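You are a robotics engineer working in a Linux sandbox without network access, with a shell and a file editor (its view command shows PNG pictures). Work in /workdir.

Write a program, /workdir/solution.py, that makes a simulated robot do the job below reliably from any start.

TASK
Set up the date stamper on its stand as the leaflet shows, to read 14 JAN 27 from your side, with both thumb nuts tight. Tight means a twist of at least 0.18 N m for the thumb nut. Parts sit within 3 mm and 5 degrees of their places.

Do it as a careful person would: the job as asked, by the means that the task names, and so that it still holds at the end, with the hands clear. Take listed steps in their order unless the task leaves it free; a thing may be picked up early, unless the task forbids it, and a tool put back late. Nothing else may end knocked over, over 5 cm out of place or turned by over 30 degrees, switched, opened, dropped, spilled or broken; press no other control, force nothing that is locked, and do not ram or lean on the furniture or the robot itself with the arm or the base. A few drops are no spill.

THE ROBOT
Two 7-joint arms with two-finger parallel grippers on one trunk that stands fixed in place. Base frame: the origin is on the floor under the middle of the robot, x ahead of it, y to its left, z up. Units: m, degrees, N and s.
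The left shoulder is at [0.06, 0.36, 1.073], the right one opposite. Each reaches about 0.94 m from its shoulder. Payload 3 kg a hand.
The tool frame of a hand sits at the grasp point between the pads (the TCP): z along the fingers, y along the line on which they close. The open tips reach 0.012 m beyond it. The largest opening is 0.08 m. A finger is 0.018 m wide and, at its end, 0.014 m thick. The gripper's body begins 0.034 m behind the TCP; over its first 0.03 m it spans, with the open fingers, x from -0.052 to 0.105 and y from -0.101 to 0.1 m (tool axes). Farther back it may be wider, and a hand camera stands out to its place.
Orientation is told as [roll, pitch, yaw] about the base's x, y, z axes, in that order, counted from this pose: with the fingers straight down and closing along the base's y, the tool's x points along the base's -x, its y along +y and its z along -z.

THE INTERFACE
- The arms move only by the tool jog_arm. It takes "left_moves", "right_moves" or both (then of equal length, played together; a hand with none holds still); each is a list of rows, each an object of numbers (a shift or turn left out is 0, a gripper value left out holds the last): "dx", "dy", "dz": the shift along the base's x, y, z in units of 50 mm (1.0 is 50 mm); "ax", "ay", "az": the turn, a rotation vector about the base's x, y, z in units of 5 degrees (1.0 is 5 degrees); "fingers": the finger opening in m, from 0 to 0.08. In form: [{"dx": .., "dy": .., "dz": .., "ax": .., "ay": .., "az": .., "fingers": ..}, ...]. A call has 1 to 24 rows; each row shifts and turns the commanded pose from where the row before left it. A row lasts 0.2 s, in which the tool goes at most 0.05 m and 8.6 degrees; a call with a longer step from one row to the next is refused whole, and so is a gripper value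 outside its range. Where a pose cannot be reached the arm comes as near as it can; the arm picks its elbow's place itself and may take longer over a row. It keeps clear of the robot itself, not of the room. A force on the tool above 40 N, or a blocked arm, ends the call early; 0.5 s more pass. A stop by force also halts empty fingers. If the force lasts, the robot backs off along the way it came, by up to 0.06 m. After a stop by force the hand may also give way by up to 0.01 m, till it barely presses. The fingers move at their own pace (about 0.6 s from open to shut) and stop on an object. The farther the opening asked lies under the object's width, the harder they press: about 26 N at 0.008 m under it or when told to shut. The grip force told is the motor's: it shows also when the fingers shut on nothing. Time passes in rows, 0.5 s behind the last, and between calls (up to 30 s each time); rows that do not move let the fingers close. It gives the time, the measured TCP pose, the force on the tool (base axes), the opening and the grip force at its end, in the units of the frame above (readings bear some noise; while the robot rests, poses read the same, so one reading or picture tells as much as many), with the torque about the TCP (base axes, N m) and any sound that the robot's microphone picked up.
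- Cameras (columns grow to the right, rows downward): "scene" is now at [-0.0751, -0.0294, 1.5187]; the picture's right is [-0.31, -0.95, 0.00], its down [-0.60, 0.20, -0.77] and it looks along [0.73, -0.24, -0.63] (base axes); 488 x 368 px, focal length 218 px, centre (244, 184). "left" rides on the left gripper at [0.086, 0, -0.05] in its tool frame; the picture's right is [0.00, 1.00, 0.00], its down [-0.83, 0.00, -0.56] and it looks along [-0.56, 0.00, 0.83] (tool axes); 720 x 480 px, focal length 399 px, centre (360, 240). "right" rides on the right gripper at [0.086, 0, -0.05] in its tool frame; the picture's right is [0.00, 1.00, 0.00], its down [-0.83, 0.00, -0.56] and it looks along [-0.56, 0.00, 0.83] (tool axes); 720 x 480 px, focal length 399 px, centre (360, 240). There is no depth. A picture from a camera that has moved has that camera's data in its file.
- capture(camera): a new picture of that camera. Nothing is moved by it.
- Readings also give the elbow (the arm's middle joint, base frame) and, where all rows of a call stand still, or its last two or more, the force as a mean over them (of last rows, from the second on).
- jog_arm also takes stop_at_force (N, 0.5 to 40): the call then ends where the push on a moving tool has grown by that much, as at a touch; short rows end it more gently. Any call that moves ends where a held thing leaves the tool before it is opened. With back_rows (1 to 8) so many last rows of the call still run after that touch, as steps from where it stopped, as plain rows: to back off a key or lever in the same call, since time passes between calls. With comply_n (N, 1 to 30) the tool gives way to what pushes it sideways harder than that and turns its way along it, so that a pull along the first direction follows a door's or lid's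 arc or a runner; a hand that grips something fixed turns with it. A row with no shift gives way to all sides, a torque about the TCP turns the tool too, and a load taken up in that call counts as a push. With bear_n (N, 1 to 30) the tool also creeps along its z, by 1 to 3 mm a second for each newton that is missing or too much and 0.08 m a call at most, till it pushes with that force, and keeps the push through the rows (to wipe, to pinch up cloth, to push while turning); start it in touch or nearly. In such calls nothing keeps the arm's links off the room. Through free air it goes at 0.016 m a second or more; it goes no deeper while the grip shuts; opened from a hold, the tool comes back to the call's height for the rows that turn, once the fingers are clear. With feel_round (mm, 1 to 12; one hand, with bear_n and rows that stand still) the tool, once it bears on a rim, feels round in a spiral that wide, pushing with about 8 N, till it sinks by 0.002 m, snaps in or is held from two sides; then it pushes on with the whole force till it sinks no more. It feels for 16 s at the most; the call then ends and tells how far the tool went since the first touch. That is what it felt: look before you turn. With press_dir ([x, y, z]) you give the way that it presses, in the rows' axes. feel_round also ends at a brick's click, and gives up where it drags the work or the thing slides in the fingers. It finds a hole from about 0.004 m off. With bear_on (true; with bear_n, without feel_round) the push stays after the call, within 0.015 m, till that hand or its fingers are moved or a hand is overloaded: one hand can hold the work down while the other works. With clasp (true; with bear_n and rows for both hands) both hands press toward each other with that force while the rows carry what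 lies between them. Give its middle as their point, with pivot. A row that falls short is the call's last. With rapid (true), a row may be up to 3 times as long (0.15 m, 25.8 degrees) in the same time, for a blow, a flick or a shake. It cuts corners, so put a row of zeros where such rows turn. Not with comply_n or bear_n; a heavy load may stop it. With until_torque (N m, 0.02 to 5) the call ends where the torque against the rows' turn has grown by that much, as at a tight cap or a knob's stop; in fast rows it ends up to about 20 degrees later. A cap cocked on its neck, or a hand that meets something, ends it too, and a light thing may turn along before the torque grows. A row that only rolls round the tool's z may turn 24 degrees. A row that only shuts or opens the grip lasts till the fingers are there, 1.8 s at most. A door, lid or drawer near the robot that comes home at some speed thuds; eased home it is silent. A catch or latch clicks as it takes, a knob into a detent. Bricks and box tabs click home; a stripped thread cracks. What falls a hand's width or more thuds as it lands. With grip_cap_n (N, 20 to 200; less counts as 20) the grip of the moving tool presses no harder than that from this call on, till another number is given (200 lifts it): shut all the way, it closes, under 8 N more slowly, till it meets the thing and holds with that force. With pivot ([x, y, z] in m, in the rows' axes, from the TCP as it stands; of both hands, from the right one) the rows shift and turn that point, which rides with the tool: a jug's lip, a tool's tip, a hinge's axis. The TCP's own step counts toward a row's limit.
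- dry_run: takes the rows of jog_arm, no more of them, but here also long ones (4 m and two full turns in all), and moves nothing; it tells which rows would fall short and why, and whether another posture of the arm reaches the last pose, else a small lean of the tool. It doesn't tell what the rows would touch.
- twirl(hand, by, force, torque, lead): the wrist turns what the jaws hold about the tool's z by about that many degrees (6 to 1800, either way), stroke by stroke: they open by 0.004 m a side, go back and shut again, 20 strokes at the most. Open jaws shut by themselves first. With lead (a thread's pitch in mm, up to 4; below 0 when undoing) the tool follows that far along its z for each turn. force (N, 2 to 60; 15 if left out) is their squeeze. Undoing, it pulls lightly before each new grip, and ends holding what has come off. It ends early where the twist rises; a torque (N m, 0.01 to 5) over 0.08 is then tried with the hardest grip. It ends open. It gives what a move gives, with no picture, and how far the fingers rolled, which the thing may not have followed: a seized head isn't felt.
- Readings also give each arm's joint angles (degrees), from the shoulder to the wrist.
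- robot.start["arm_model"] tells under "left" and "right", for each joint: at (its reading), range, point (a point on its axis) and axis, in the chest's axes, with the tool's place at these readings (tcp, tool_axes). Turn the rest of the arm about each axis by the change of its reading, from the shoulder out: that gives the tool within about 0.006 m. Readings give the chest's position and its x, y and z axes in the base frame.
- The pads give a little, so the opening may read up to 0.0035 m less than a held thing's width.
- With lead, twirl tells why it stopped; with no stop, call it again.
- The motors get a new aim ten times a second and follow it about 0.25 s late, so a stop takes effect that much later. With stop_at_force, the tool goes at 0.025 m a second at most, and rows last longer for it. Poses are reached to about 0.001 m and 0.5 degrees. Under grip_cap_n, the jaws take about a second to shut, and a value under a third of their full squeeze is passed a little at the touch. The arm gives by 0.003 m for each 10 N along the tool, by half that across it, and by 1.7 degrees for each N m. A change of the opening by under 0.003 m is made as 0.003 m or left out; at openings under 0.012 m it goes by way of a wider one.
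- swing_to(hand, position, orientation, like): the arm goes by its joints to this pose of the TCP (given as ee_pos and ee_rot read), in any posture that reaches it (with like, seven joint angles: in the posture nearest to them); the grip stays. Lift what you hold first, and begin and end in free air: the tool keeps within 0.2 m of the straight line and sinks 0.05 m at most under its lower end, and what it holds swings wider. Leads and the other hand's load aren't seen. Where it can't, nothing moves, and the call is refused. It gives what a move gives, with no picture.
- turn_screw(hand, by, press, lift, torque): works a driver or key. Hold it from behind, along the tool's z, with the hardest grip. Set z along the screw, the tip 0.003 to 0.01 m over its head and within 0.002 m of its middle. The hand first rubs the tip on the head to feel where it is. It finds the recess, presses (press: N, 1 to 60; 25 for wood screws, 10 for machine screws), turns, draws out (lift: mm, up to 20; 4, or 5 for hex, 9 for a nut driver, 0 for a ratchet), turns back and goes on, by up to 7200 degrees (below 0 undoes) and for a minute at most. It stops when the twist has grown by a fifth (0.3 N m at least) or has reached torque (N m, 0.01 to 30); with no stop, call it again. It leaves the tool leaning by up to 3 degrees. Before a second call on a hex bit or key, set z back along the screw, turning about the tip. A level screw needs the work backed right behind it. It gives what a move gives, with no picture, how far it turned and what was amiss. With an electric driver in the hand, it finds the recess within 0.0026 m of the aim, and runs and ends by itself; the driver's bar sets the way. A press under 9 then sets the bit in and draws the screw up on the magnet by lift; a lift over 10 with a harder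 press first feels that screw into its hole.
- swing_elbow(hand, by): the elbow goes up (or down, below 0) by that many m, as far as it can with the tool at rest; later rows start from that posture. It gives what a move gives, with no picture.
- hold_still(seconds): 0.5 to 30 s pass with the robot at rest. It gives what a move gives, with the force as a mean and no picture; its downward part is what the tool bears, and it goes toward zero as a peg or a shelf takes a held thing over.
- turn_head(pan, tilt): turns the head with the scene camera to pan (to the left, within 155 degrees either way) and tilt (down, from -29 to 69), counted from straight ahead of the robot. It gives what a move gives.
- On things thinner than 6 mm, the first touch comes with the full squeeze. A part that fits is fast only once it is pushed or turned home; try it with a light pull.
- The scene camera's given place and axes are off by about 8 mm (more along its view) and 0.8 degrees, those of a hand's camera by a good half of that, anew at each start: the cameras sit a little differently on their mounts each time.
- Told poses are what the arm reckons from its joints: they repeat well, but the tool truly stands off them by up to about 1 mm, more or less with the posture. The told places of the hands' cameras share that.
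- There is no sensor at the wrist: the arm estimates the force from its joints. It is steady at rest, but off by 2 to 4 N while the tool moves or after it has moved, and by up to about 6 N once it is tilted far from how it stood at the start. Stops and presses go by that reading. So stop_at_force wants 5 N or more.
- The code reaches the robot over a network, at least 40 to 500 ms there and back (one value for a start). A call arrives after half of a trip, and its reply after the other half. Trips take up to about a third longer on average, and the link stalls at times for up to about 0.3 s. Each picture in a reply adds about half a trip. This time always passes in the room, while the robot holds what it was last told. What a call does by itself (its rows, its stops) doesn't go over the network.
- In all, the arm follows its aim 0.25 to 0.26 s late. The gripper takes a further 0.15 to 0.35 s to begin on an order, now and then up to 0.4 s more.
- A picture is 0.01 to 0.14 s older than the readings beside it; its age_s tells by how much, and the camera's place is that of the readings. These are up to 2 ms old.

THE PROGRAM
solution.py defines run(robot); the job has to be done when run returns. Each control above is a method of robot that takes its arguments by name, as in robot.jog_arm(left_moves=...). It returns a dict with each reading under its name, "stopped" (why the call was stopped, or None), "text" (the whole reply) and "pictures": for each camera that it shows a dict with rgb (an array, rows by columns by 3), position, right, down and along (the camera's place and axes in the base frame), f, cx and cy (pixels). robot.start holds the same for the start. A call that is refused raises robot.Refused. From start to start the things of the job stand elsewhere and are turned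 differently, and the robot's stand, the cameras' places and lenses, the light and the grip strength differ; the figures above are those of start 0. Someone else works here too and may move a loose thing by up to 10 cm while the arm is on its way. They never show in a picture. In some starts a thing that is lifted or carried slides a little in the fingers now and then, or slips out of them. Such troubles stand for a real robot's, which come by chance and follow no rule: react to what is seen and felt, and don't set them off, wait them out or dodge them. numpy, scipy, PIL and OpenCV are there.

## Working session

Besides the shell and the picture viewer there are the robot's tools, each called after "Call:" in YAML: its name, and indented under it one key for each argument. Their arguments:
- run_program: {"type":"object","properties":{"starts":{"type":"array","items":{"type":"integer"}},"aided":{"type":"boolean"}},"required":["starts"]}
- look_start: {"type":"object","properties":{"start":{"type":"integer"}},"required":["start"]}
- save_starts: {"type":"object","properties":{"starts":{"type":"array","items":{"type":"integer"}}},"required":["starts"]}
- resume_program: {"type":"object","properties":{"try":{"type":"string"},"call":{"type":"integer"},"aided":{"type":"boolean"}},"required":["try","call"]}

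Start 0 reads:
clock: 0.0
left_ee_pos: [0.6022, 0.0019, 1.0543]
left_ee_rot: [0.0, 0.0, 0.0]
left_force: [0.0, 0.0, 0.0]
left_wrist_torque: [0.0, 0.0, 0.0]
left_grip_width: 0.0799
left_finger_force: 0.2
left_joint angles: [28.1, 18.6, 6.1, 96.2, -2.1, 65.4, 34.8]
left_elbow: [0.2132, 0.2681, 1.346]
right_ee_pos: [0.4133, -0.3421, 1.022]
right_ee_rot: [-0.1, 0.0, 0.0]
right_force: [0.0, 0.0, 0.0]
right_wrist_torque: [0.0, 0.0, 0.0]
right_grip_width: 0.0799
right_finger_force: 0.1
right_joint angles: [-0.2, -31.5, 3.2, 157.0, 2.0, 54.4, 1.3]
right_elbow: [-0.035, -0.355, 1.3852]
chest position: [0.0, -0.0003, 1.0729]
chest axes: [[1.0, 0.0, 0.0], [0.0, 1.0, 0.0], [0.0, 0.0, 1.0]]
head pan, tilt: [-18.3, 39.3]
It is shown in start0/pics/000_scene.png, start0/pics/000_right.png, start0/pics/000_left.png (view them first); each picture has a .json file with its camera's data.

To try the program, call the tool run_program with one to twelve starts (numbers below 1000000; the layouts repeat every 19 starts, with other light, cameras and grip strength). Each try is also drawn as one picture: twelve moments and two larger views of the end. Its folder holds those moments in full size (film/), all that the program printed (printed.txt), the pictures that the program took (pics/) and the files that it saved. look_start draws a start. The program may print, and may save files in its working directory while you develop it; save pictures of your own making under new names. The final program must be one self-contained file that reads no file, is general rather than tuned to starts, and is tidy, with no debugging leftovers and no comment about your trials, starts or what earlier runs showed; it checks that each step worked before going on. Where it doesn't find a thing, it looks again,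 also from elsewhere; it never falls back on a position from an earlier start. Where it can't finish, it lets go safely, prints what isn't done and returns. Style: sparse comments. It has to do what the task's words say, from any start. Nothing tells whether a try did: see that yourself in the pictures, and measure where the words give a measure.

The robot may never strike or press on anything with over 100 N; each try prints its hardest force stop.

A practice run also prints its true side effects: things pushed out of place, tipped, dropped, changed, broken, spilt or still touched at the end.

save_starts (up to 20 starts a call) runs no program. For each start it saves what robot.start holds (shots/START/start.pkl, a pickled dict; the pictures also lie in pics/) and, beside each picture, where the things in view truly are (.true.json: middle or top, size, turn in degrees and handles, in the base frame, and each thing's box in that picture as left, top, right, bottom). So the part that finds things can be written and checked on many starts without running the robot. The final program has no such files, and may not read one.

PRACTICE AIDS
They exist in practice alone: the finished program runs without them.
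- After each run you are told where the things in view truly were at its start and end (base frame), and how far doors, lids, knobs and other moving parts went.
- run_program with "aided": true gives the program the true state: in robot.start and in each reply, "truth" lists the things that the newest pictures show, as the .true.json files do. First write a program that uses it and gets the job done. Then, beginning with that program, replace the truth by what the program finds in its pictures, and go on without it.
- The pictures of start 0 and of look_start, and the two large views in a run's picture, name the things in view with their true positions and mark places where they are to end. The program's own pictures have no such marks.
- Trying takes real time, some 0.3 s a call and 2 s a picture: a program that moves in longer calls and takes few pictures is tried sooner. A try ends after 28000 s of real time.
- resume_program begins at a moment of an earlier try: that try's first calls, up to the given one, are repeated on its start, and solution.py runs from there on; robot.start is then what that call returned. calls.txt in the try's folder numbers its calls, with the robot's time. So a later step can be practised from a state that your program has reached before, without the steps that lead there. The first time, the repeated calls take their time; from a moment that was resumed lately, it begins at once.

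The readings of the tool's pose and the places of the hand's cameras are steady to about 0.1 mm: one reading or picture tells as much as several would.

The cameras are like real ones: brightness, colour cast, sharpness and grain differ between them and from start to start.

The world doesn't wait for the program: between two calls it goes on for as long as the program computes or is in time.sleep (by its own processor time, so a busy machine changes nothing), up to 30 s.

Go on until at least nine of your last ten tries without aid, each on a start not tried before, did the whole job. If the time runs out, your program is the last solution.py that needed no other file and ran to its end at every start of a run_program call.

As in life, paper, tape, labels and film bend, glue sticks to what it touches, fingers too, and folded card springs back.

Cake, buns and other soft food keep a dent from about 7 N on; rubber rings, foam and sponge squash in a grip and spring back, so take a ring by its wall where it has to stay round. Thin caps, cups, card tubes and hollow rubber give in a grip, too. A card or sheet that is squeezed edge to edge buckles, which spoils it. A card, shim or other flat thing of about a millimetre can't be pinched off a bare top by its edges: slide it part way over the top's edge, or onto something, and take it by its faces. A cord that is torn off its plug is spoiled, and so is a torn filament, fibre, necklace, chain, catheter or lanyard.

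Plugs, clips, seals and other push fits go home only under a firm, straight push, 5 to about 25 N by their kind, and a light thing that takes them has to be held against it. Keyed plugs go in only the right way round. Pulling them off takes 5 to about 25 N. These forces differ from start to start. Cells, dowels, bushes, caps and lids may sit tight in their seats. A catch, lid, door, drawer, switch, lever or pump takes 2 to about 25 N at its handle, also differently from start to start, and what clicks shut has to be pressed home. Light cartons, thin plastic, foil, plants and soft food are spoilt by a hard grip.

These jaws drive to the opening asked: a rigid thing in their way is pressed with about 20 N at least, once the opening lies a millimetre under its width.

```bash
cd /workdir && ls -laR . | head -50 && cat start0/pics/*.json; nproc; python3 -c "import cv2, numpy, scipy; print(cv2.__version__, numpy.__version__, scipy.__version__)"; pip list 2>/dev/null
```

```text
.:
total 16
drwxr-xr-x  4 agent agent 4096 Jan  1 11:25 .
drwxr-xr-x 22 root  root  4096 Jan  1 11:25 ..
drwxr-xr-x  2 agent agent 4096 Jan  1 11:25 pics
drwxr-xr-x  3 agent agent 4096 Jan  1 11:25 start0

./pics:
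total 8
drwxr-xr-x 2 agent agent 4096 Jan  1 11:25 .
drwxr-xr-x 4 agent agent 4096 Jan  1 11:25 ..

./start0:
total 12
drwxr-xr-x 3 agent agent 4096 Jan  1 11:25 .
drwxr-xr-x 4 agent agent 4096 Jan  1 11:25 ..
drwxr-xr-x 2 agent agent 4096 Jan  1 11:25 pics

./start0/pics:
total 1284
drwxr-xr-x 2 agent agent   4096 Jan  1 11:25 .
drwxr-xr-x 3 agent agent   4096 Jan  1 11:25 ..
-rw-r--r-- 1 agent agent    194 Jan  1  1970 000_left.json
-rw-r--r-- 1 agent agent 474086 Jan  1  1970 000_left.png
-rw-r--r-- 1 agent agent    194 Jan  1  1970 000_right.json
-rw-r--r-- 1 agent agent 523363 Jan  1  1970 000_right.png
-rw-r--r-- 1 agent agent    200 Jan  1  1970 000_scene.json
-rw-r--r-- 1 agent agent 292417 Jan  1  1970 000_scene.png
{"position": [0.5153, 0.0015, 1.1047], "right": [0.001, 1.0, -0.0001], "down": [0.8265, -0.0009, 0.563], "along": [0.563, -0.0006, -0.8265], "f": 399.2, "cx": 360.0, "cy": 240.0, "age_s": 0.027}{"position": [0.3279, -0.3409, 1.072], "right": [0.0006, 1.0, -0.0012], "down": [0.8265, 0.0002, 0.563], "along": [0.563, -0.0013, -0.8265], "f": 399.2, "cx": 360.0, "cy": 240.0, "age_s": 0.022}{"position": [-0.0751, -0.0294, 1.5187], "right": [-0.3141, -0.9494, 0.0], "down": [-0.6013, 0.199, -0.7738], "along": [0.7347, -0.2431, -0.6334], "f": 217.7, "cx": 244.0, "cy": 184.0, "age_s": 0.013}2
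4.12.0 2.3.5 1.16.1
```

View /workdir/start0/pics/000_scene.png

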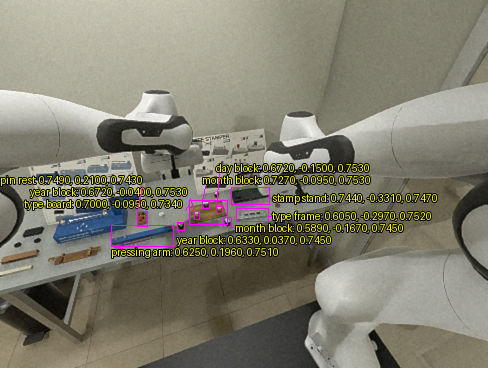

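View /workdir/start0/pics/000_left.png

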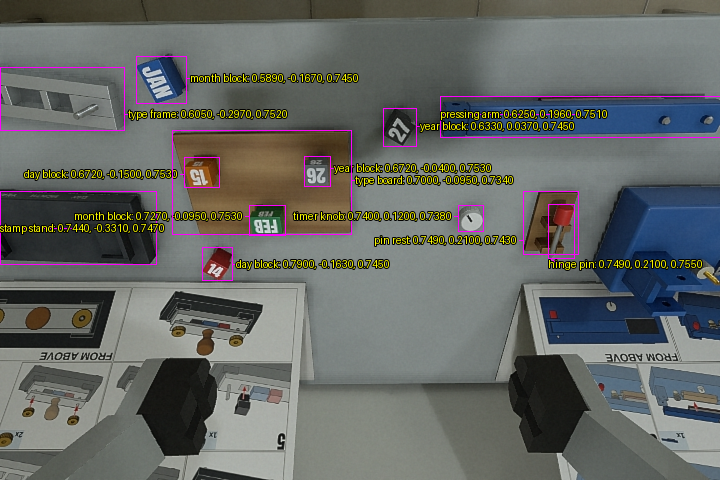

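View /workdir/start0/pics/000_right.png

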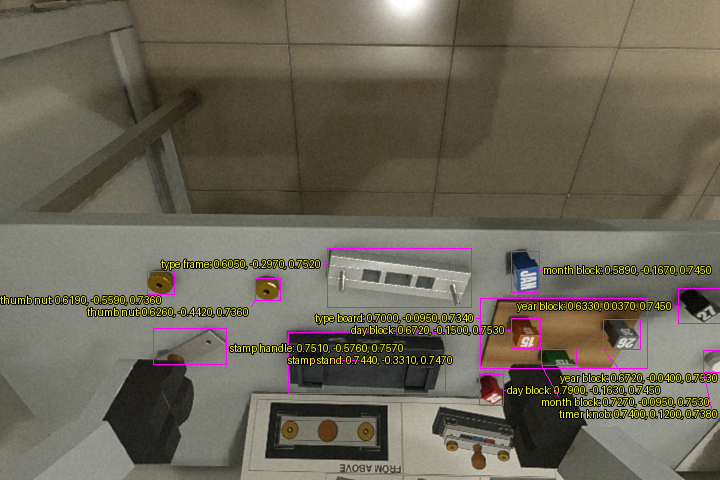

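Call:
save_starts:
  starts: [0,1,2,3,4,5,6,7,8,9,10,11,12,13,14,15,16,17,18]

```text
shots/0: start.pkl, pics/000_scene.true.json, pics/000_right.true.json, pics/000_left.true.json
shots/1: start.pkl, pics/000_scene.true.json, pics/000_right.true.json, pics/000_left.true.json
shots/2: start.pkl, pics/000_scene.true.json, pics/000_right.true.json, pics/000_left.true.json
shots/3: start.pkl, pics/000_scene.true.json, pics/000_right.true.json, pics/000_left.true.json
shots/4: start.pkl, pics/000_scene.true.json, pics/000_right.true.json, pics/000_left.true.json
shots/5: start.pkl, pics/000_scene.true.json, pics/000_right.true.json, pics/000_left.true.json
shots/6: start.pkl, pics/000_scene.true.json, pics/000_right.true.json, pics/000_left.true.json
shots/7: start.pkl, pics/000_scene.true.json, pics/000_right.true.json, pics/000_left.true.json
shots/8: start.pkl, pics/000_scene.true.json, pics/000_right.true.json, pics/000_left.true.json
shots/9: start.pkl, pics/000_scene.true.json, pics/000_right.true.json, pics/000_left.true.json
shots/10: start.pkl, pics/000_scene.true.json, pics/000_right.true.json, pics/000_left.true.json
shots/11: start.pkl, pics/000_scene.true.json, pics/000_right.true.json, pics/000_left.true.json
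shots/12: start.pkl, pics/000_scene.true.json, pics/000_right.true.json, pics/000_left.true.json
shots/13: start.pkl, pics/000_scene.true.json, pics/000_right.true.json, pics/000_left.true.json
shots/14: start.pkl, pics/000_scene.true.json, pics/000_right.true.json, pics/000_left.true.json
shots/15: start.pkl, pics/000_scene.true.json, pics/000_right.true.json, pics/000_left.true.json
shots/16: start.pkl, pics/000_scene.true.json, pics/000_right.true.json, pics/000_left.true.json
shots/17: start.pkl, pics/000_scene.true.json, pics/000_right.true.json, pics/000_left.true.json
shots/18: start.pkl, pics/000_scene.true.json, pics/000_right.true.json, pics/000_left.true.json
```

```bash
cd /workdir && ls shots/0 shots/0/pics && python3 -c "
import pickle, json
s=pickle.load(open('shots/0/start.pkl','rb'))
for k,v in s.items():
    if k=='pictures':
        for c,p in v.items(): print(c,{a:(b.shape if hasattr(b,'shape') and a=='rgb' else b) for a,b in p.items()})
    else: print(k,':',v)
"; for c in scene left right; do echo; echo $c; cat shots/0/pics/000_$c.true.json; done
```

```text
shots/0:
pics
start.pkl

shots/0/pics:
000_left.json
000_left.png
000_left.true.json
000_right.json
000_right.png
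000_right.true.json
000_scene.json
000_scene.png
000_scene.true.json
stopped : None
text : clock: 0.0
left_ee_pos: [0.6022, 0.0019, 1.0543]
left_ee_rot: [0.0, 0.0, 0.0]
left_force: [0.0, 0.0, 0.0]
left_wrist_torque: [0.0, 0.0, 0.0]
left_grip_width: 0.0799
left_finger_force: 0.2
left_joint angles: [28.1, 18.6, 6.1, 96.2, -2.1, 65.4, 34.8]
left_elbow: [0.2132, 0.2681, 1.346]
right_ee_pos: [0.4133, -0.3421, 1.022]
right_ee_rot: [-0.1, 0.0, 0.0]
right_force: [0.0, 0.0, 0.0]
right_wrist_torque: [0.0, 0.0, 0.0]
right_grip_width: 0.0799
right_finger_force: 0.1
right_joint angles: [-0.2, -31.5, 3.2, 157.0, 2.0, 54.4, 1.3]
right_elbow: [-0.035, -0.355, 1.3852]
chest position: [0.0, -0.0003, 1.0729]
chest axes: [[1.0, 0.0, 0.0], [0.0, 1.0, 0.0], [0.0, 0.0, 1.0]]
head pan, tilt: [-18.3, 39.3]
clock : 0.0
left_ee_pos : [0.6022, 0.0019, 1.0543]
left_ee_rot : [0.0, 0.0, 0.0]
left_force : [0.0, 0.0, 0.0]
left_wrist_torque : [0.0, 0.0, 0.0]
left_grip_width : 0.0799
left_finger_force : 0.2
left_joint angles : [28.1, 18.6, 6.1, 96.2, -2.1, 65.4, 34.8]
left_elbow : [0.2132, 0.2681, 1.346]
right_ee_pos : [0.4133, -0.3421, 1.022]
right_ee_rot : [-0.1, 0.0, 0.0]
right_force : [0.0, 0.0, 0.0]
right_wrist_torque : [0.0, 0.0, 0.0]
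right_grip_width : 0.0799
right_finger_force : 0.1
right_joint angles : [-0.2, -31.5, 3.2, 157.0, 2.0, 54.4, 1.3]
right_elbow : [-0.035, -0.355, 1.3852]
chest position : [0.0, -0.0003, 1.0729]
chest axes : [[1.0, 0.0, 0.0], [0.0, 1.0, 0.0], [0.0, 0.0, 1.0]]
head pan, tilt : [-18.3, 39.3]
scene {'position': array([-0.0751, -0.0294,  1.5187]), 'right': array([-0.3141, -0.9494,  0.    ]), 'down': array([-0.6013,  0.199 , -0.7738]), 'along': array([ 0.7347, -0.2431, -0.6334]), 'f': 217.7, 'cx': 244.0, 'cy': 184.0, 'age_s': 0.013, 'rgb': (368, 488, 3)}
right {'position': array([ 0.3279, -0.3409,  1.072 ]), 'right': array([ 6.0e-04,  1.0e+00, -1.2e-03]), 'down': array([8.265e-01, 2.000e-04, 5.630e-01]), 'along': array([ 0.563 , -0.0013, -0.8265]), 'f': 399.2, 'cx': 360.0, 'cy': 240.0, 'age_s': 0.022, 'rgb': (480, 720, 3)}
left {'position': array([0.5153, 0.0015, 1.1047]), 'right': array([ 1.e-03,  1.e+00, -1.e-04]), 'down': array([ 0.8265, -0.0009,  0.563 ]), 'along': array([ 5.630e-01, -6.000e-04, -8.265e-01]), 'f': 399.2, 'cx': 360.0, 'cy': 240.0, 'age_s': 0.027, 'rgb': (480, 720, 3)}
arm_model : {'left': {'at': [28.1, 18.57, 6.1, 96.18, -2.13, 65.36, 34.77], 'range': [[-164.0, 164.0], [-99.0, 99.0], [-164.0, 164.0], [6.0, 174.0], [-164.0, 164.0], [-33.0, 179.0], [-209.0, 119.0]], 'point': [[0.06, 0.36, 0.0], [0.06, 0.36, 0.0], [0.1488, 0.3126, 0.2995], [0.2133, 0.2682, 0.2734], [0.5299, 0.052, 0.1883], [0.5299, 0.052, 0.1883], [0.6022, 0.0018, 0.0813]], 'axis': [[0.0, 0.0, -1.0], [0.471, 0.8821, 0.0], [-0.281, 0.15, -0.9479], [0.5573, 0.8296, -0.0339], [-0.7466, 0.5185, 0.4169], [0.5704, 0.8214, -0.0001], [0.0001, 0.0001, 1.0]], 'slides': [False, False, False, False, False, False, False], 'tcp': [0.6022, 0.0018, -0.0187], 'tool_axes': [[-1.0, 0.0001, 0.0001], [0.0001, 1.0,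 -0.0001], [-0.0001, -0.0001, -1.0]]}, 'right': {'at': [-0.23, -31.49, 3.18, 157.04, 1.98, 54.43, 1.32], 'range': [[-164.0, 164.0], [-99.0, 99.0], [-164.0, 164.0], [6.0, 174.0], [-164.0, 164.0], [-33.0, 179.0], [-209.0, 119.0]], 'point': [[0.06, -0.36, 0.0], [0.06, -0.36, 0.0], [-0.105, -0.3593, 0.2695], [-0.0348, -0.355, 0.3125], [0.3254, -0.344, 0.1562], [0.3254, -0.344, 0.1562], [0.4133, -0.342, 0.0491]], 'axis': [[0.0, 0.0, 1.0], [0.004, 1.0, 0.0], [-0.5223, 0.0021, 0.8528], [-0.0433, 0.9986, -0.029], [0.8131, 0.0184, -0.5818], [-0.0232, 0.9997, -0.0009], [-0.0001, -0.0009, -1.0]], 'slides': [False, False, False, False, False, False, False], 'tcp': [0.4133, -0.3421, -0.0509], 'tool_axes': [[-1.0, -0.0002, 0.0001], [-0.0002, 1.0, -0.0009], [-0.0001, -0.0009, -1.0]]}}

scene
{"time_s": 0.0, "things": [{"name": "stamp stand", "centre": [0.744, -0.331, 0.747], "size": [0.19, 0.08, 0.035], "yaw": -93.0, "tilt": 0, "foot_top_z": [0.73, 0.765], "box": [231, 187, 269, 204]}, {"name": "type frame", "centre": [0.605, -0.297, 0.752], "size": [0.15, 0.04, 0.044], "yaw": -98.0, "tilt": 0, "foot_top_z": [0.73, 0.774], "box": [236, 208, 268, 221]}, {"name": "month block", "centre": [0.589, -0.167, 0.745], "size": [0.031, 0.021, 0.031], "yaw": 14.0, "tilt": 0, "foot_top_z": [0.73, 0.761], "box": [223, 217, 231, 227]}, {"name": "day block", "centre": [0.79, -0.163, 0.745], "size": [0.022, 0.021, 0.031], "yaw": 52.0, "tilt": 0, "foot_top_z": [0.73, 0.761]}, {"name": "year block", "centre": [0.633, 0.037, 0.745], "size": [0.022, 0.021, 0.031], "yaw": 150.0, "tilt": 0, "foot_top_z": [0.73, 0.761], "box": [177, 222, 184, 230]}, {"name": "stamp handle", "centre": [0.751, -0.576, 0.757], "size": [0.15, 0.032, 0.054], "yaw": -56.0, "tilt": 0, "foot_top_z": [0.73, 0.784]}, {"name": "thumb nut",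 "centre": [0.619, -0.559, 0.736], "size": [0.026, 0.026, 0.013], "yaw": 52.0, "tilt": 0, "foot_top_z": [0.73, 0.743]}, {"name": "thumb nut", "centre": [0.626, -0.442, 0.736], "size": [0.026, 0.026, 0.013], "yaw": -9.0, "tilt": 0, "foot_top_z": [0.73, 0.743]}, {"name": "year block", "centre": [0.672, -0.04, 0.753], "size": [0.022, 0.021, 0.031], "yaw": -90.0, "tilt": 0, "foot_top_z": [0.738, 0.769], "box": [194, 211, 199, 219]}, {"name": "month block", "centre": [0.727, -0.095, 0.753], "size": [0.031, 0.021, 0.031], "yaw": -90.0, "tilt": 0, "foot_top_z": [0.738, 0.769], "box": [202, 201, 209, 208]}, {"name": "day block", "centre": [0.672, -0.15, 0.753], "size": [0.022, 0.021, 0.031], "yaw": -90.0, "tilt": 0, "foot_top_z": [0.738, 0.769], "box": [216, 206, 222, 213]}, {"name": "type board", "centre": [0.7, -0.095, 0.734], "size": [0.17, 0.115, 0.008], "yaw": -90.0, "tilt": 0, "foot_top_z": [0.73, 0.738], "box": [189, 200, 227, 224]}, {"name": "timer knob", "centre": [0.74, 0.12, 0.738], "size": [0.024, 0.024, 0.016], "yaw": -55.0, "tilt": 0, "foot_top_z": [0.73, 0.746]}, {"name": "pressing arm", "centre": [0.625, 0.196, 0.751], "size": [0.242, 0.026, 0.042], "yaw": -90.0, "tilt": 0, "foot_top_z": [0.73, 0.772], "box": [111, 225, 173, 246]}, {"name": "hinge pin", "centre": [0.749, 0.21, 0.755], "size": [0.016, 0.064, 0.016], "yaw": -90.0, "tilt": 9, "foot_top_z": [0.746, 0.764]}, {"name": "pin rest", "centre": [0.749, 0.21, 0.743], "size": [0.04, 0.075, 0.027], "yaw": -90.0, "tilt": 0, "foot_top_z": [0.73, 0.757], "box": [137, 211, 147, 226]}]}
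left
{"time_s": 0.0, "things": [{"name": "stamp stand", "centre": [0.744, -0.331, 0.747], "size": [0.19, 0.08, 0.035], "yaw": -93.0, "tilt": 0, "foot_top_z": [0.73, 0.765], "box": [0, 191, 156, 264]}, {"name": "type frame", "centre": [0.605, -0.297, 0.752], "size": [0.15, 0.04, 0.044], "yaw": -98.0, "tilt": 0, "foot_top_z": [0.73, 0.774], "box": [0, 67, 124, 130]}, {"name": "month block", "centre": [0.589, -0.167, 0.745], "size": [0.031, 0.021, 0.031], "yaw": 14.0, "tilt": 0, "foot_top_z": [0.73, 0.761], "box": [136, 56, 186, 103]}, {"name": "day block", "centre": [0.79, -0.163, 0.745], "size": [0.022, 0.021, 0.031], "yaw": 52.0, "tilt": 0, "foot_top_z": [0.73, 0.761], "box": [202, 247, 232, 280]}, {"name": "year block", "centre": [0.633, 0.037, 0.745], "size": [0.022, 0.021, 0.031], "yaw": 150.0, "tilt": 0, "foot_top_z": [0.73, 0.761], "box": [383, 108, 416, 146]}, {"name": "stamp handle", "centre": [0.751, -0.576, 0.757], "size": [0.15, 0.032, 0.054], "yaw": -56.0, "tilt": 0, "foot_top_z": [0.73, 0.784]}, {"name": "thumb nut", "centre": [0.619, -0.559, 0.736], "size": [0.026, 0.026, 0.013], "yaw": 52.0, "tilt": 0, "foot_top_z": [0.73, 0.743]}, {"name": "thumb nut", "centre": [0.626, -0.442, 0.736], "size": [0.026, 0.026, 0.013], "yaw": -9.0, "tilt": 0, "foot_top_z": [0.73, 0.743]}, {"name": "year block", "centre": [0.672, -0.04, 0.753], "size": [0.022, 0.021, 0.031], "yaw": -90.0, "tilt": 0, "foot_top_z": [0.738, 0.769], "box": [304, 156, 330, 186]}, {"name": "month block", "centre": [0.727, -0.095, 0.753], "size": [0.031, 0.021, 0.031], "yaw": -90.0, "tilt": 0, "foot_top_z": [0.738, 0.769], "box": [249, 205, 285, 235]}, {"name": "day block", "centre": [0.672, -0.15, 0.753], "size": [0.022, 0.021, 0.031], "yaw": -90.0, "tilt": 0, "foot_top_z": [0.738, 0.769], "box": [184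, 157, 219, 187]}, {"name": "type board", "centre": [0.7, -0.095, 0.734], "size": [0.17, 0.115, 0.008], "yaw": -90.0, "tilt": 0, "foot_top_z": [0.73, 0.738], "box": [172, 130, 351, 234]}, {"name": "timer knob", "centre": [0.74, 0.12, 0.738], "size": [0.024, 0.024, 0.016], "yaw": -55.0, "tilt": 0, "foot_top_z": [0.73, 0.746], "box": [458, 205, 483, 231]}, {"name": "pressing arm", "centre": [0.625, 0.196, 0.751], "size": [0.242, 0.026, 0.042], "yaw": -90.0, "tilt": 0, "foot_top_z": [0.73, 0.772], "box": [440, 96, 720, 137]}, {"name": "hinge pin", "centre": [0.749, 0.21, 0.755], "size": [0.016, 0.064, 0.016], "yaw": -90.0, "tilt": 9, "foot_top_z": [0.746, 0.764], "box": [548, 204, 574, 258]}, {"name": "pin rest", "centre": [0.749, 0.21, 0.743], "size": [0.04, 0.075, 0.027], "yaw": -90.0, "tilt": 0, "foot_top_z": [0.73, 0.757], "box": [523, 191, 578, 254]}]}
right
{"time_s": 0.0, "things": [{"name": "stamp stand", "centre": [0.744, -0.331, 0.747], "size": [0.19, 0.08, 0.035], "yaw": -93.0, "tilt": 0, "foot_top_z": [0.73, 0.765], "box": [288, 332, 445, 393]}, {"name": "type frame", "centre": [0.605, -0.297, 0.752], "size": [0.15, 0.04, 0.044], "yaw": -98.0, "tilt": 0, "foot_top_z": [0.73, 0.774], "box": [327, 248, 471, 307]}, {"name": "month block", "centre": [0.589, -0.167, 0.745], "size": [0.031, 0.021, 0.031], "yaw": 14.0, "tilt": 0, "foot_top_z": [0.73, 0.761], "box": [511, 251, 539, 292]}, {"name": "day block", "centre": [0.79, -0.163, 0.745], "size": [0.022, 0.021, 0.031], "yaw": 52.0, "tilt": 0, "foot_top_z": [0.73, 0.761], "box": [479, 374, 503, 405]}, {"name": "year block", "centre": [0.633, 0.037, 0.745], "size": [0.022, 0.021, 0.031], "yaw": 150.0, "tilt": 0, "foot_top_z": [0.73, 0.761], "box": [678, 288, 720, 323]}, {"name": "stamp handle", "centre": [0.751, -0.576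, 0.757], "size": [0.15, 0.032, 0.054], "yaw": -56.0, "tilt": 0, "foot_top_z": [0.73, 0.784], "box": [153, 328, 226, 364]}, {"name": "thumb nut", "centre": [0.619, -0.559, 0.736], "size": [0.026, 0.026, 0.013], "yaw": 52.0, "tilt": 0, "foot_top_z": [0.73, 0.743], "box": [147, 271, 174, 294]}, {"name": "thumb nut", "centre": [0.626, -0.442, 0.736], "size": [0.026, 0.026, 0.013], "yaw": -9.0, "tilt": 0, "foot_top_z": [0.73, 0.743], "box": [255, 278, 280, 300]}, {"name": "year block", "centre": [0.672, -0.04, 0.753], "size": [0.022, 0.021, 0.031], "yaw": -90.0, "tilt": 0, "foot_top_z": [0.738, 0.769], "box": [603, 319, 640, 349]}, {"name": "month block", "centre": [0.727, -0.095, 0.753], "size": [0.031, 0.021, 0.031], "yaw": -90.0, "tilt": 0, "foot_top_z": [0.738, 0.769], "box": [541, 349, 576, 365]}, {"name": "day block", "centre": [0.672, -0.15, 0.753], "size": [0.022, 0.021, 0.031], "yaw": -90.0, "tilt": 0, "foot_top_z": [0.738, 0.769], "box": [511, 318, 540, 348]}, {"name": "type board", "centre": [0.7, -0.095, 0.734], "size": [0.17, 0.115, 0.008], "yaw": -90.0, "tilt": 0, "foot_top_z": [0.73, 0.738], "box": [480, 298, 647, 368]}, {"name": "timer knob", "centre": [0.74, 0.12, 0.738], "size": [0.024, 0.024, 0.016], "yaw": -55.0, "tilt": 0, "foot_top_z": [0.73, 0.746], "box": [703, 350, 720, 372]}, {"name": "pressing arm", "centre": [0.625, 0.196, 0.751], "size": [0.242, 0.026, 0.042], "yaw": -90.0, "tilt": 0, "foot_top_z": [0.73, 0.772]}, {"name": "hinge pin", "centre": [0.749, 0.21, 0.755], "size": [0.016, 0.064, 0.016], "yaw": -90.0, "tilt": 9, "foot_top_z": [0.746, 0.764]}, {"name": "pin rest", "centre": [0.749, 0.21, 0.743], "size": [0.04, 0.075, 0.027], "yaw": -90.0, "tilt": 0, "foot_top_z": [0.73, 0.757]}]}
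```

```bash
cd /workdir && mkdir -p work && python3 -c "
import pickle, json, numpy as np, cv2
for i in range(19):
    s=pickle.load(open(f'shots/{i}/start.pkl','rb'))
    t=json.load(open(f'shots/{i}/pics/000_scene.true.json'))
    print('---',i,s['left_ee_pos'],s['left_ee_rot'],s['right_ee_pos'],s['right_ee_rot'],s['head pan, tilt'],s['chest position'], s['pictures']['left']['f'], s['pictures']['scene']['f'])
    seen={}
    for c in ['scene','left','right']:
        t=json.load(open(f'shots/{i}/pics/000_{c}.true.json'))
        for th in t['things']:
            seen[(th['name'],tuple(th['centre']))]=th
    for th in seen.values():
        print('   ',th['name'],th['centre'],th['size'],th['yaw'],th['tilt'])
" > work/layouts.txt; head -80 work/layouts.txt; grep -- '---' work/layouts.txt
python3 -c "
import cv2, numpy as np
ims=[cv2.imread(f'/workdir/shots/{i}/pics/000_scene.png') for i in range(19)]
print([im.shape for im in ims])
ims=[cv2.resize(im,(488,368)) for im in ims]
ims.append(np.zeros_like(ims[0]))
cv2.imwrite('/workdir/work/scenes.png',np.vstack([np.hstack(ims[r*4:r*4+4]) for r in range(5)]))
"
```

```text
--- 0 [0.6022, 0.0019, 1.0543] [0.0, 0.0, 0.0] [0.4133, -0.3421, 1.022] [-0.1, 0.0, 0.0] [-18.3, 39.3] [0.0, -0.0003, 1.0729] 399.2 217.7
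    stamp stand [0.744, -0.331, 0.747] [0.19, 0.08, 0.035] -93.0 0
    type frame [0.605, -0.297, 0.752] [0.15, 0.04, 0.044] -98.0 0
    month block [0.589, -0.167, 0.745] [0.031, 0.021, 0.031] 14.0 0
    day block [0.79, -0.163, 0.745] [0.022, 0.021, 0.031] 52.0 0
    year block [0.633, 0.037, 0.745] [0.022, 0.021, 0.031] 150.0 0
    stamp handle [0.751, -0.576, 0.757] [0.15, 0.032, 0.054] -56.0 0
    thumb nut [0.619, -0.559, 0.736] [0.026, 0.026, 0.013] 52.0 0
    thumb nut [0.626, -0.442, 0.736] [0.026, 0.026, 0.013] -9.0 0
    year block [0.672, -0.04, 0.753] [0.022, 0.021, 0.031] -90.0 0
    month block [0.727, -0.095, 0.753] [0.031, 0.021, 0.031] -90.0 0
    day block [0.672, -0.15, 0.753] [0.022, 0.021, 0.031] -90.0 0
    type board [0.7, -0.095, 0.734] [0.17, 0.115, 0.008] -90.0 0
    timer knob [0.74, 0.12, 0.738] [0.024, 0.024, 0.016] -55.0 0
    pressing arm [0.625, 0.196, 0.751] [0.242, 0.026, 0.042] -90.0 0
    hinge pin [0.749, 0.21, 0.755] [0.016, 0.064, 0.016] -90.0 9
    pin rest [0.749, 0.21, 0.743] [0.04, 0.075, 0.027] -90.0 0
--- 1 [0.5366, -0.022, 1.0572] [-0.1, 0.0, 0.0] [0.4298, -0.3693, 1.0476] [0.1, 0.0, -0.2] [-10.4, 43.3] [0.0001, -0.0002, 1.073] 399.2 215.6
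    stamp stand [0.769, -0.331, 0.747] [0.19, 0.08, 0.035] -97.0 0
    type frame [0.622, -0.281, 0.752] [0.15, 0.04, 0.044] -67.0 0
    month block [0.737, -0.147, 0.753] [0.031, 0.021, 0.031] -8.0 0
    day block [0.802, 0.042, 0.745] [0.022, 0.021, 0.031] -13.0 0
    year block [0.588, -0.113, 0.745] [0.022, 0.021, 0.031] 10.0 0
    stamp handle [0.741, -0.625, 0.757] [0.15, 0.032, 0.054] -45.0 0
    thumb nut [0.657, -0.393, 0.736] [0.026, 0.026, 0.013] -105.0 0
    thumb nut [0.725, -0.469, 0.736] [0.026, 0.026, 0.013] -35.0 0
    year block [0.673, -0.04, 0.753] [0.022, 0.021, 0.031] -90.0 0
    day block [0.673, -0.15, 0.753] [0.022, 0.021, 0.031] -90.0 0
    month block [0.728, -0.095, 0.753] [0.031, 0.021, 0.031] -90.0 0
    type board [0.7, -0.095, 0.734] [0.17, 0.115, 0.008] -90.0 0
    pressing arm [0.625, 0.196, 0.751] [0.242, 0.026, 0.042] -90.0 0
    timer knob [0.74, 0.12, 0.738] [0.024, 0.024, 0.016] -55.0 0
    hinge pin [0.749, 0.21, 0.755] [0.016, 0.064, 0.016] -90.0 9
    pin rest [0.749, 0.21, 0.743] [0.04, 0.075, 0.027] -90.0 0
--- 2 [0.5224, 0.1097, 1.0404] [0.0, 0.0, 0.0] [0.5604, -0.4166, 1.0814] [-0.1, -0.1, 0.2] [-17.4, 43.0] [-0.0001, 0.0001, 1.0731] 399.2 194.6
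    stamp stand [0.771, -0.296, 0.747] [0.19, 0.08, 0.035] -90.0 0
    type frame [0.578, -0.24, 0.752] [0.15, 0.04, 0.044] -95.0 0
    month block [0.868, -0.036, 0.745] [0.031, 0.021, 0.031] -104.0 0
    day block [0.65, -0.301, 0.745] [0.022, 0.021, 0.031] 41.0 0
    year block [0.768, 0.061, 0.745] [0.022, 0.021, 0.031] 70.0 0
    stamp handle [0.772, -0.541, 0.757] [0.15, 0.032, 0.054] -98.0 0
    thumb nut [0.592, -0.426, 0.736] [0.026, 0.026, 0.013] 70.0 0
    thumb nut [0.615, -0.578, 0.736] [0.026, 0.026, 0.013] -44.0 0
    pressing arm [0.625, 0.196, 0.751] [0.242, 0.026, 0.042] -90.0 0
    year block [0.672, -0.04, 0.753] [0.022, 0.021, 0.031] -90.0 0
    timer knob [0.74, 0.12, 0.738] [0.024, 0.024, 0.016] -55.0 0
    hinge pin [0.749, 0.21, 0.755] [0.016, 0.064, 0.016] -90.0 9
    pin rest [0.749, 0.21, 0.743] [0.04, 0.075, 0.027] -90.0 0
    month block [0.727, -0.095, 0.753] [0.031, 0.021, 0.031] -90.0 0
    type board [0.7, -0.095, 0.734] [0.17, 0.115, 0.008] -90.0 0
    day block [0.672, -0.15, 0.753] [0.022, 0.021, 0.031] -90.0 0
--- 3 [0.4088, 0.0402, 1.07] [0.0, 0.0, 0.0] [0.466, -0.4837, 1.072] [0.0, 0.0, 0.0] [-11.7, 44.7] [-0.0, -0.0002, 1.0729] 399.2 195.6
    stamp stand [0.744, -0.316, 0.747] [0.19, 0.08, 0.035] -94.0 0
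    type frame [0.638, -0.273, 0.752] [0.15, 0.04, 0.044] -81.0 0
    month block [0.649, -0.102, 0.753] [0.031, 0.021, 0.031] 52.0 0
    day block [0.586, -0.133, 0.745] [0.022, 0.021, 0.031] 150.0 0
    year block [0.818, -0.032, 0.745] [0.022, 0.021, 0.031] 169.0 0
    stamp handle [0.682, -0.554, 0.757] [0.15, 0.032, 0.054] 74.0 0
    thumb nut [0.618, -0.393, 0.736] [0.026, 0.026, 0.013] -85.0 0
    thumb nut [0.681, -0.675, 0.736] [0.026, 0.026, 0.013] -15.0 0
    year block [0.667, -0.036, 0.753] [0.022, 0.021, 0.031] -90.0 0
    pressing arm [0.625, 0.196, 0.751] [0.242, 0.026, 0.042] -90.0 0
    day block [0.667, -0.146, 0.753] [0.022, 0.021, 0.031] -90.0 0
--- 4 [0.4817, 0.0575, 1.0011] [0.0, 0.0, 0.0] [0.5007, -0.3825, 0.98] [0.0, 0.0, 0.0] [-16.4, 43.1] [0.0, -0.0002, 1.0729] 399.2 184.2
    stamp stand [0.734, -0.314, 0.747] [0.19, 0.08, 0.035] -102.0 0
    type frame [0.625, -0.305, 0.752] [0.15, 0.04, 0.044] -90.0 0
    month block [0.794, -0.189, 0.745] [0.031, 0.021, 0.031] -23.0 83
    day block [0.598, -0.11, 0.745] [0.022, 0.021, 0.031] -41.0 0
    year block [0.788, 0.026, 0.745] [0.022, 0.021, 0.031] 49.0 0
    stamp handle [0.733, -0.556, 0.757] [0.15, 0.032, 0.054] -125.0 0
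    thumb nut [0.572, -0.294, 0.736] [0.026, 0.026, 0.013] 39.0 0
    thumb nut [0.711, -0.448, 0.736] [0.026, 0.026, 0.013] -56.0 0
    pressing arm [0.625, 0.196, 0.751] [0.242, 0.026, 0.042] -90.0 0
    year block [0.672, -0.04, 0.753] [0.022, 0.021, 0.031] -90.0 0
    day block [0.672, -0.15, 0.753] [0.022, 0.021, 0.031] -90.0 0
    timer knob [0.74, 0.12, 0.738] [0.024, 0.024, 0.016] -55.0 0
    type board [0.7, -0.095, 0.734] [0.17, 0.115, 0.008] -90.0 0
    month block [0.727, -0.095, 0.753] [0.031, 0.021, 0.031] -90.0 0
    hinge pin [0.749, 0.21, 0.755] [0.016, 0.064, 0.016] -90.0 9
    pin rest [0.749, 0.21, 0.743] [0.04, 0.075, 0.027] -90.0 0
--- 0 [0.6022, 0.0019, 1.0543] [0.0, 0.0, 0.0] [0.4133, -0.3421, 1.022] [-0.1, 0.0, 0.0] [-18.3, 39.3] [0.0, -0.0003, 1.0729] 399.2 217.7
--- 1 [0.5366, -0.022, 1.0572] [-0.1, 0.0, 0.0] [0.4298, -0.3693, 1.0476] [0.1, 0.0, -0.2] [-10.4, 43.3] [0.0001, -0.0002, 1.073] 399.2 215.6
--- 2 [0.5224, 0.1097, 1.0404] [0.0, 0.0, 0.0] [0.5604, -0.4166, 1.0814] [-0.1, -0.1, 0.2] [-17.4, 43.0] [-0.0001, 0.0001, 1.0731] 399.2 194.6
--- 3 [0.4088, 0.0402, 1.07] [0.0, 0.0, 0.0] [0.466, -0.4837, 1.072] [0.0, 0.0, 0.0] [-11.7, 44.7] [-0.0, -0.0002, 1.0729] 399.2 195.6
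--- 4 [0.4817, 0.0575, 1.0011] [0.0, 0.0, 0.0] [0.5007, -0.3825, 0.98] [0.0, 0.0, 0.0] [-16.4, 43.1] [0.0, -0.0002, 1.0729] 399.2 184.2
--- 5 [0.4097, 0.0324, 1.0767] [0.0, 0.0, 0.1] [0.4023, -0.4499, 1.0223] [-0.1, 0.0, 0.0] [-14.8, 42.7] [0.0001, 0.0, 1.0728] 399.2 201.9
--- 6 [0.59, 0.0236, 0.9902] [0.0, 0.0, 0.0] [0.4564, -0.4928, 1.0059] [0.0, 0.0, 0.0] [-20.2, 44.3] [-0.0, -0.0, 1.0729] 399.2 211.0
--- 7 [0.5326, 0.056, 0.9865] [0.0, 0.0, 0.0] [0.4533, -0.451, 1.01] [0.0, -0.2, -0.2] [-14.9, 43.9] [-0.0001, -0.0, 1.0729] 399.2 216.0
--- 8 [0.4799, 0.073, 1.0365] [-0.1, -0.1, 0.1] [0.3852, -0.3715, 1.0781] [-0.1, 0.0, 0.0] [-17.6, 43.9] [-0.0001, -0.0, 1.0729] 399.2 204.9
--- 9 [0.6428, 0.0039, 1.0539] [0.0, 0.0, 0.0] [0.4124, -0.3846, 1.0793] [0.1, 0.0, 0.0] [-14.7, 37.7] [0.0001, 0.0001, 1.0732] 399.2 195.0
--- 10 [0.6468, 0.0327, 1.0289] [0.0, 0.0, 0.0] [0.4644, -0.4424, 1.0624] [0.0, -0.1, 0.0] [-20.2, 45.7] [-0.0001, 0.0, 1.073] 399.2 243.1
--- 11 [0.4797, 0.0724, 1.0436] [0.0, 0.0, 0.0] [0.4586, -0.4423, 0.9887] [-0.1, -0.1, 0.1] [-12.4, 43.2] [-0.0, -0.0001, 1.073] 399.2 243.2
--- 12 [0.6381, -0.0203, 1.0639] [0.0, 0.1, 0.0] [0.3951, -0.4618, 1.0783] [0.0, 0.1, 0.0] [-18.8, 42.2] [0.0, 0.0002, 1.0731] 399.2 246.7
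--- 13 [0.4825, 0.0498, 1.0188] [0.0, -0.1, -0.1] [0.4285, -0.3702, 1.0016] [0.0, -0.1, 0.1] [-11.1, 44.6] [0.0001, -0.0, 1.0729] 399.2 184.4
--- 14 [0.6111, 0.025, 1.0035] [0.0, 0.0, 0.0] [0.4944, -0.3584, 0.9779] [0.0, 0.0, -0.1] [-22.9, 45.4] [-0.0001, 0.0, 1.0731] 399.2 188.9
--- 15 [0.5576, 0.0353, 1.0737] [0.0, -0.1, 0.0] [0.5458, -0.4203, 1.0813] [0.0, 0.0, 0.0] [-14.5, 42.9] [-0.0002, -0.0, 1.0728] 399.2 200.4
--- 16 [0.669, 0.0249, 1.0215] [0.0, 0.0, 0.0] [0.4183, -0.3663, 1.0722] [0.0, 0.1, 0.0] [-16.8, 43.4] [-0.0001, -0.0001, 1.073] 399.2 215.7
--- 17 [0.5189, 0.0147, 1.0422] [0.1, 0.0, 0.0] [0.4123, -0.5302, 1.0014] [0.1, 0.0, 0.0] [-17.2, 45.0] [-0.0, 0.0001, 1.0727] 399.2 235.3
--- 18 [0.5457, 0.0097, 1.0776] [0.0, 0.0, 0.0] [0.4139, -0.3853, 1.0791] [0.0, 0.0, 0.0] [-12.7, 42.9] [-0.0, -0.0, 1.0732] 399.2 200.1
[(368, 488, 3), (368, 488, 3), (368, 488, 3), (368, 488, 3), (368, 488, 3), (368, 488, 3), (368, 488, 3), (368, 488, 3), (368, 488, 3), (368, 488, 3), (368, 488, 3), (368, 488, 3), (368, 488, 3), (368, 488, 3), (368, 488, 3), (368, 488, 3), (368, 488, 3), (368, 488, 3), (368, 488, 3)]
```

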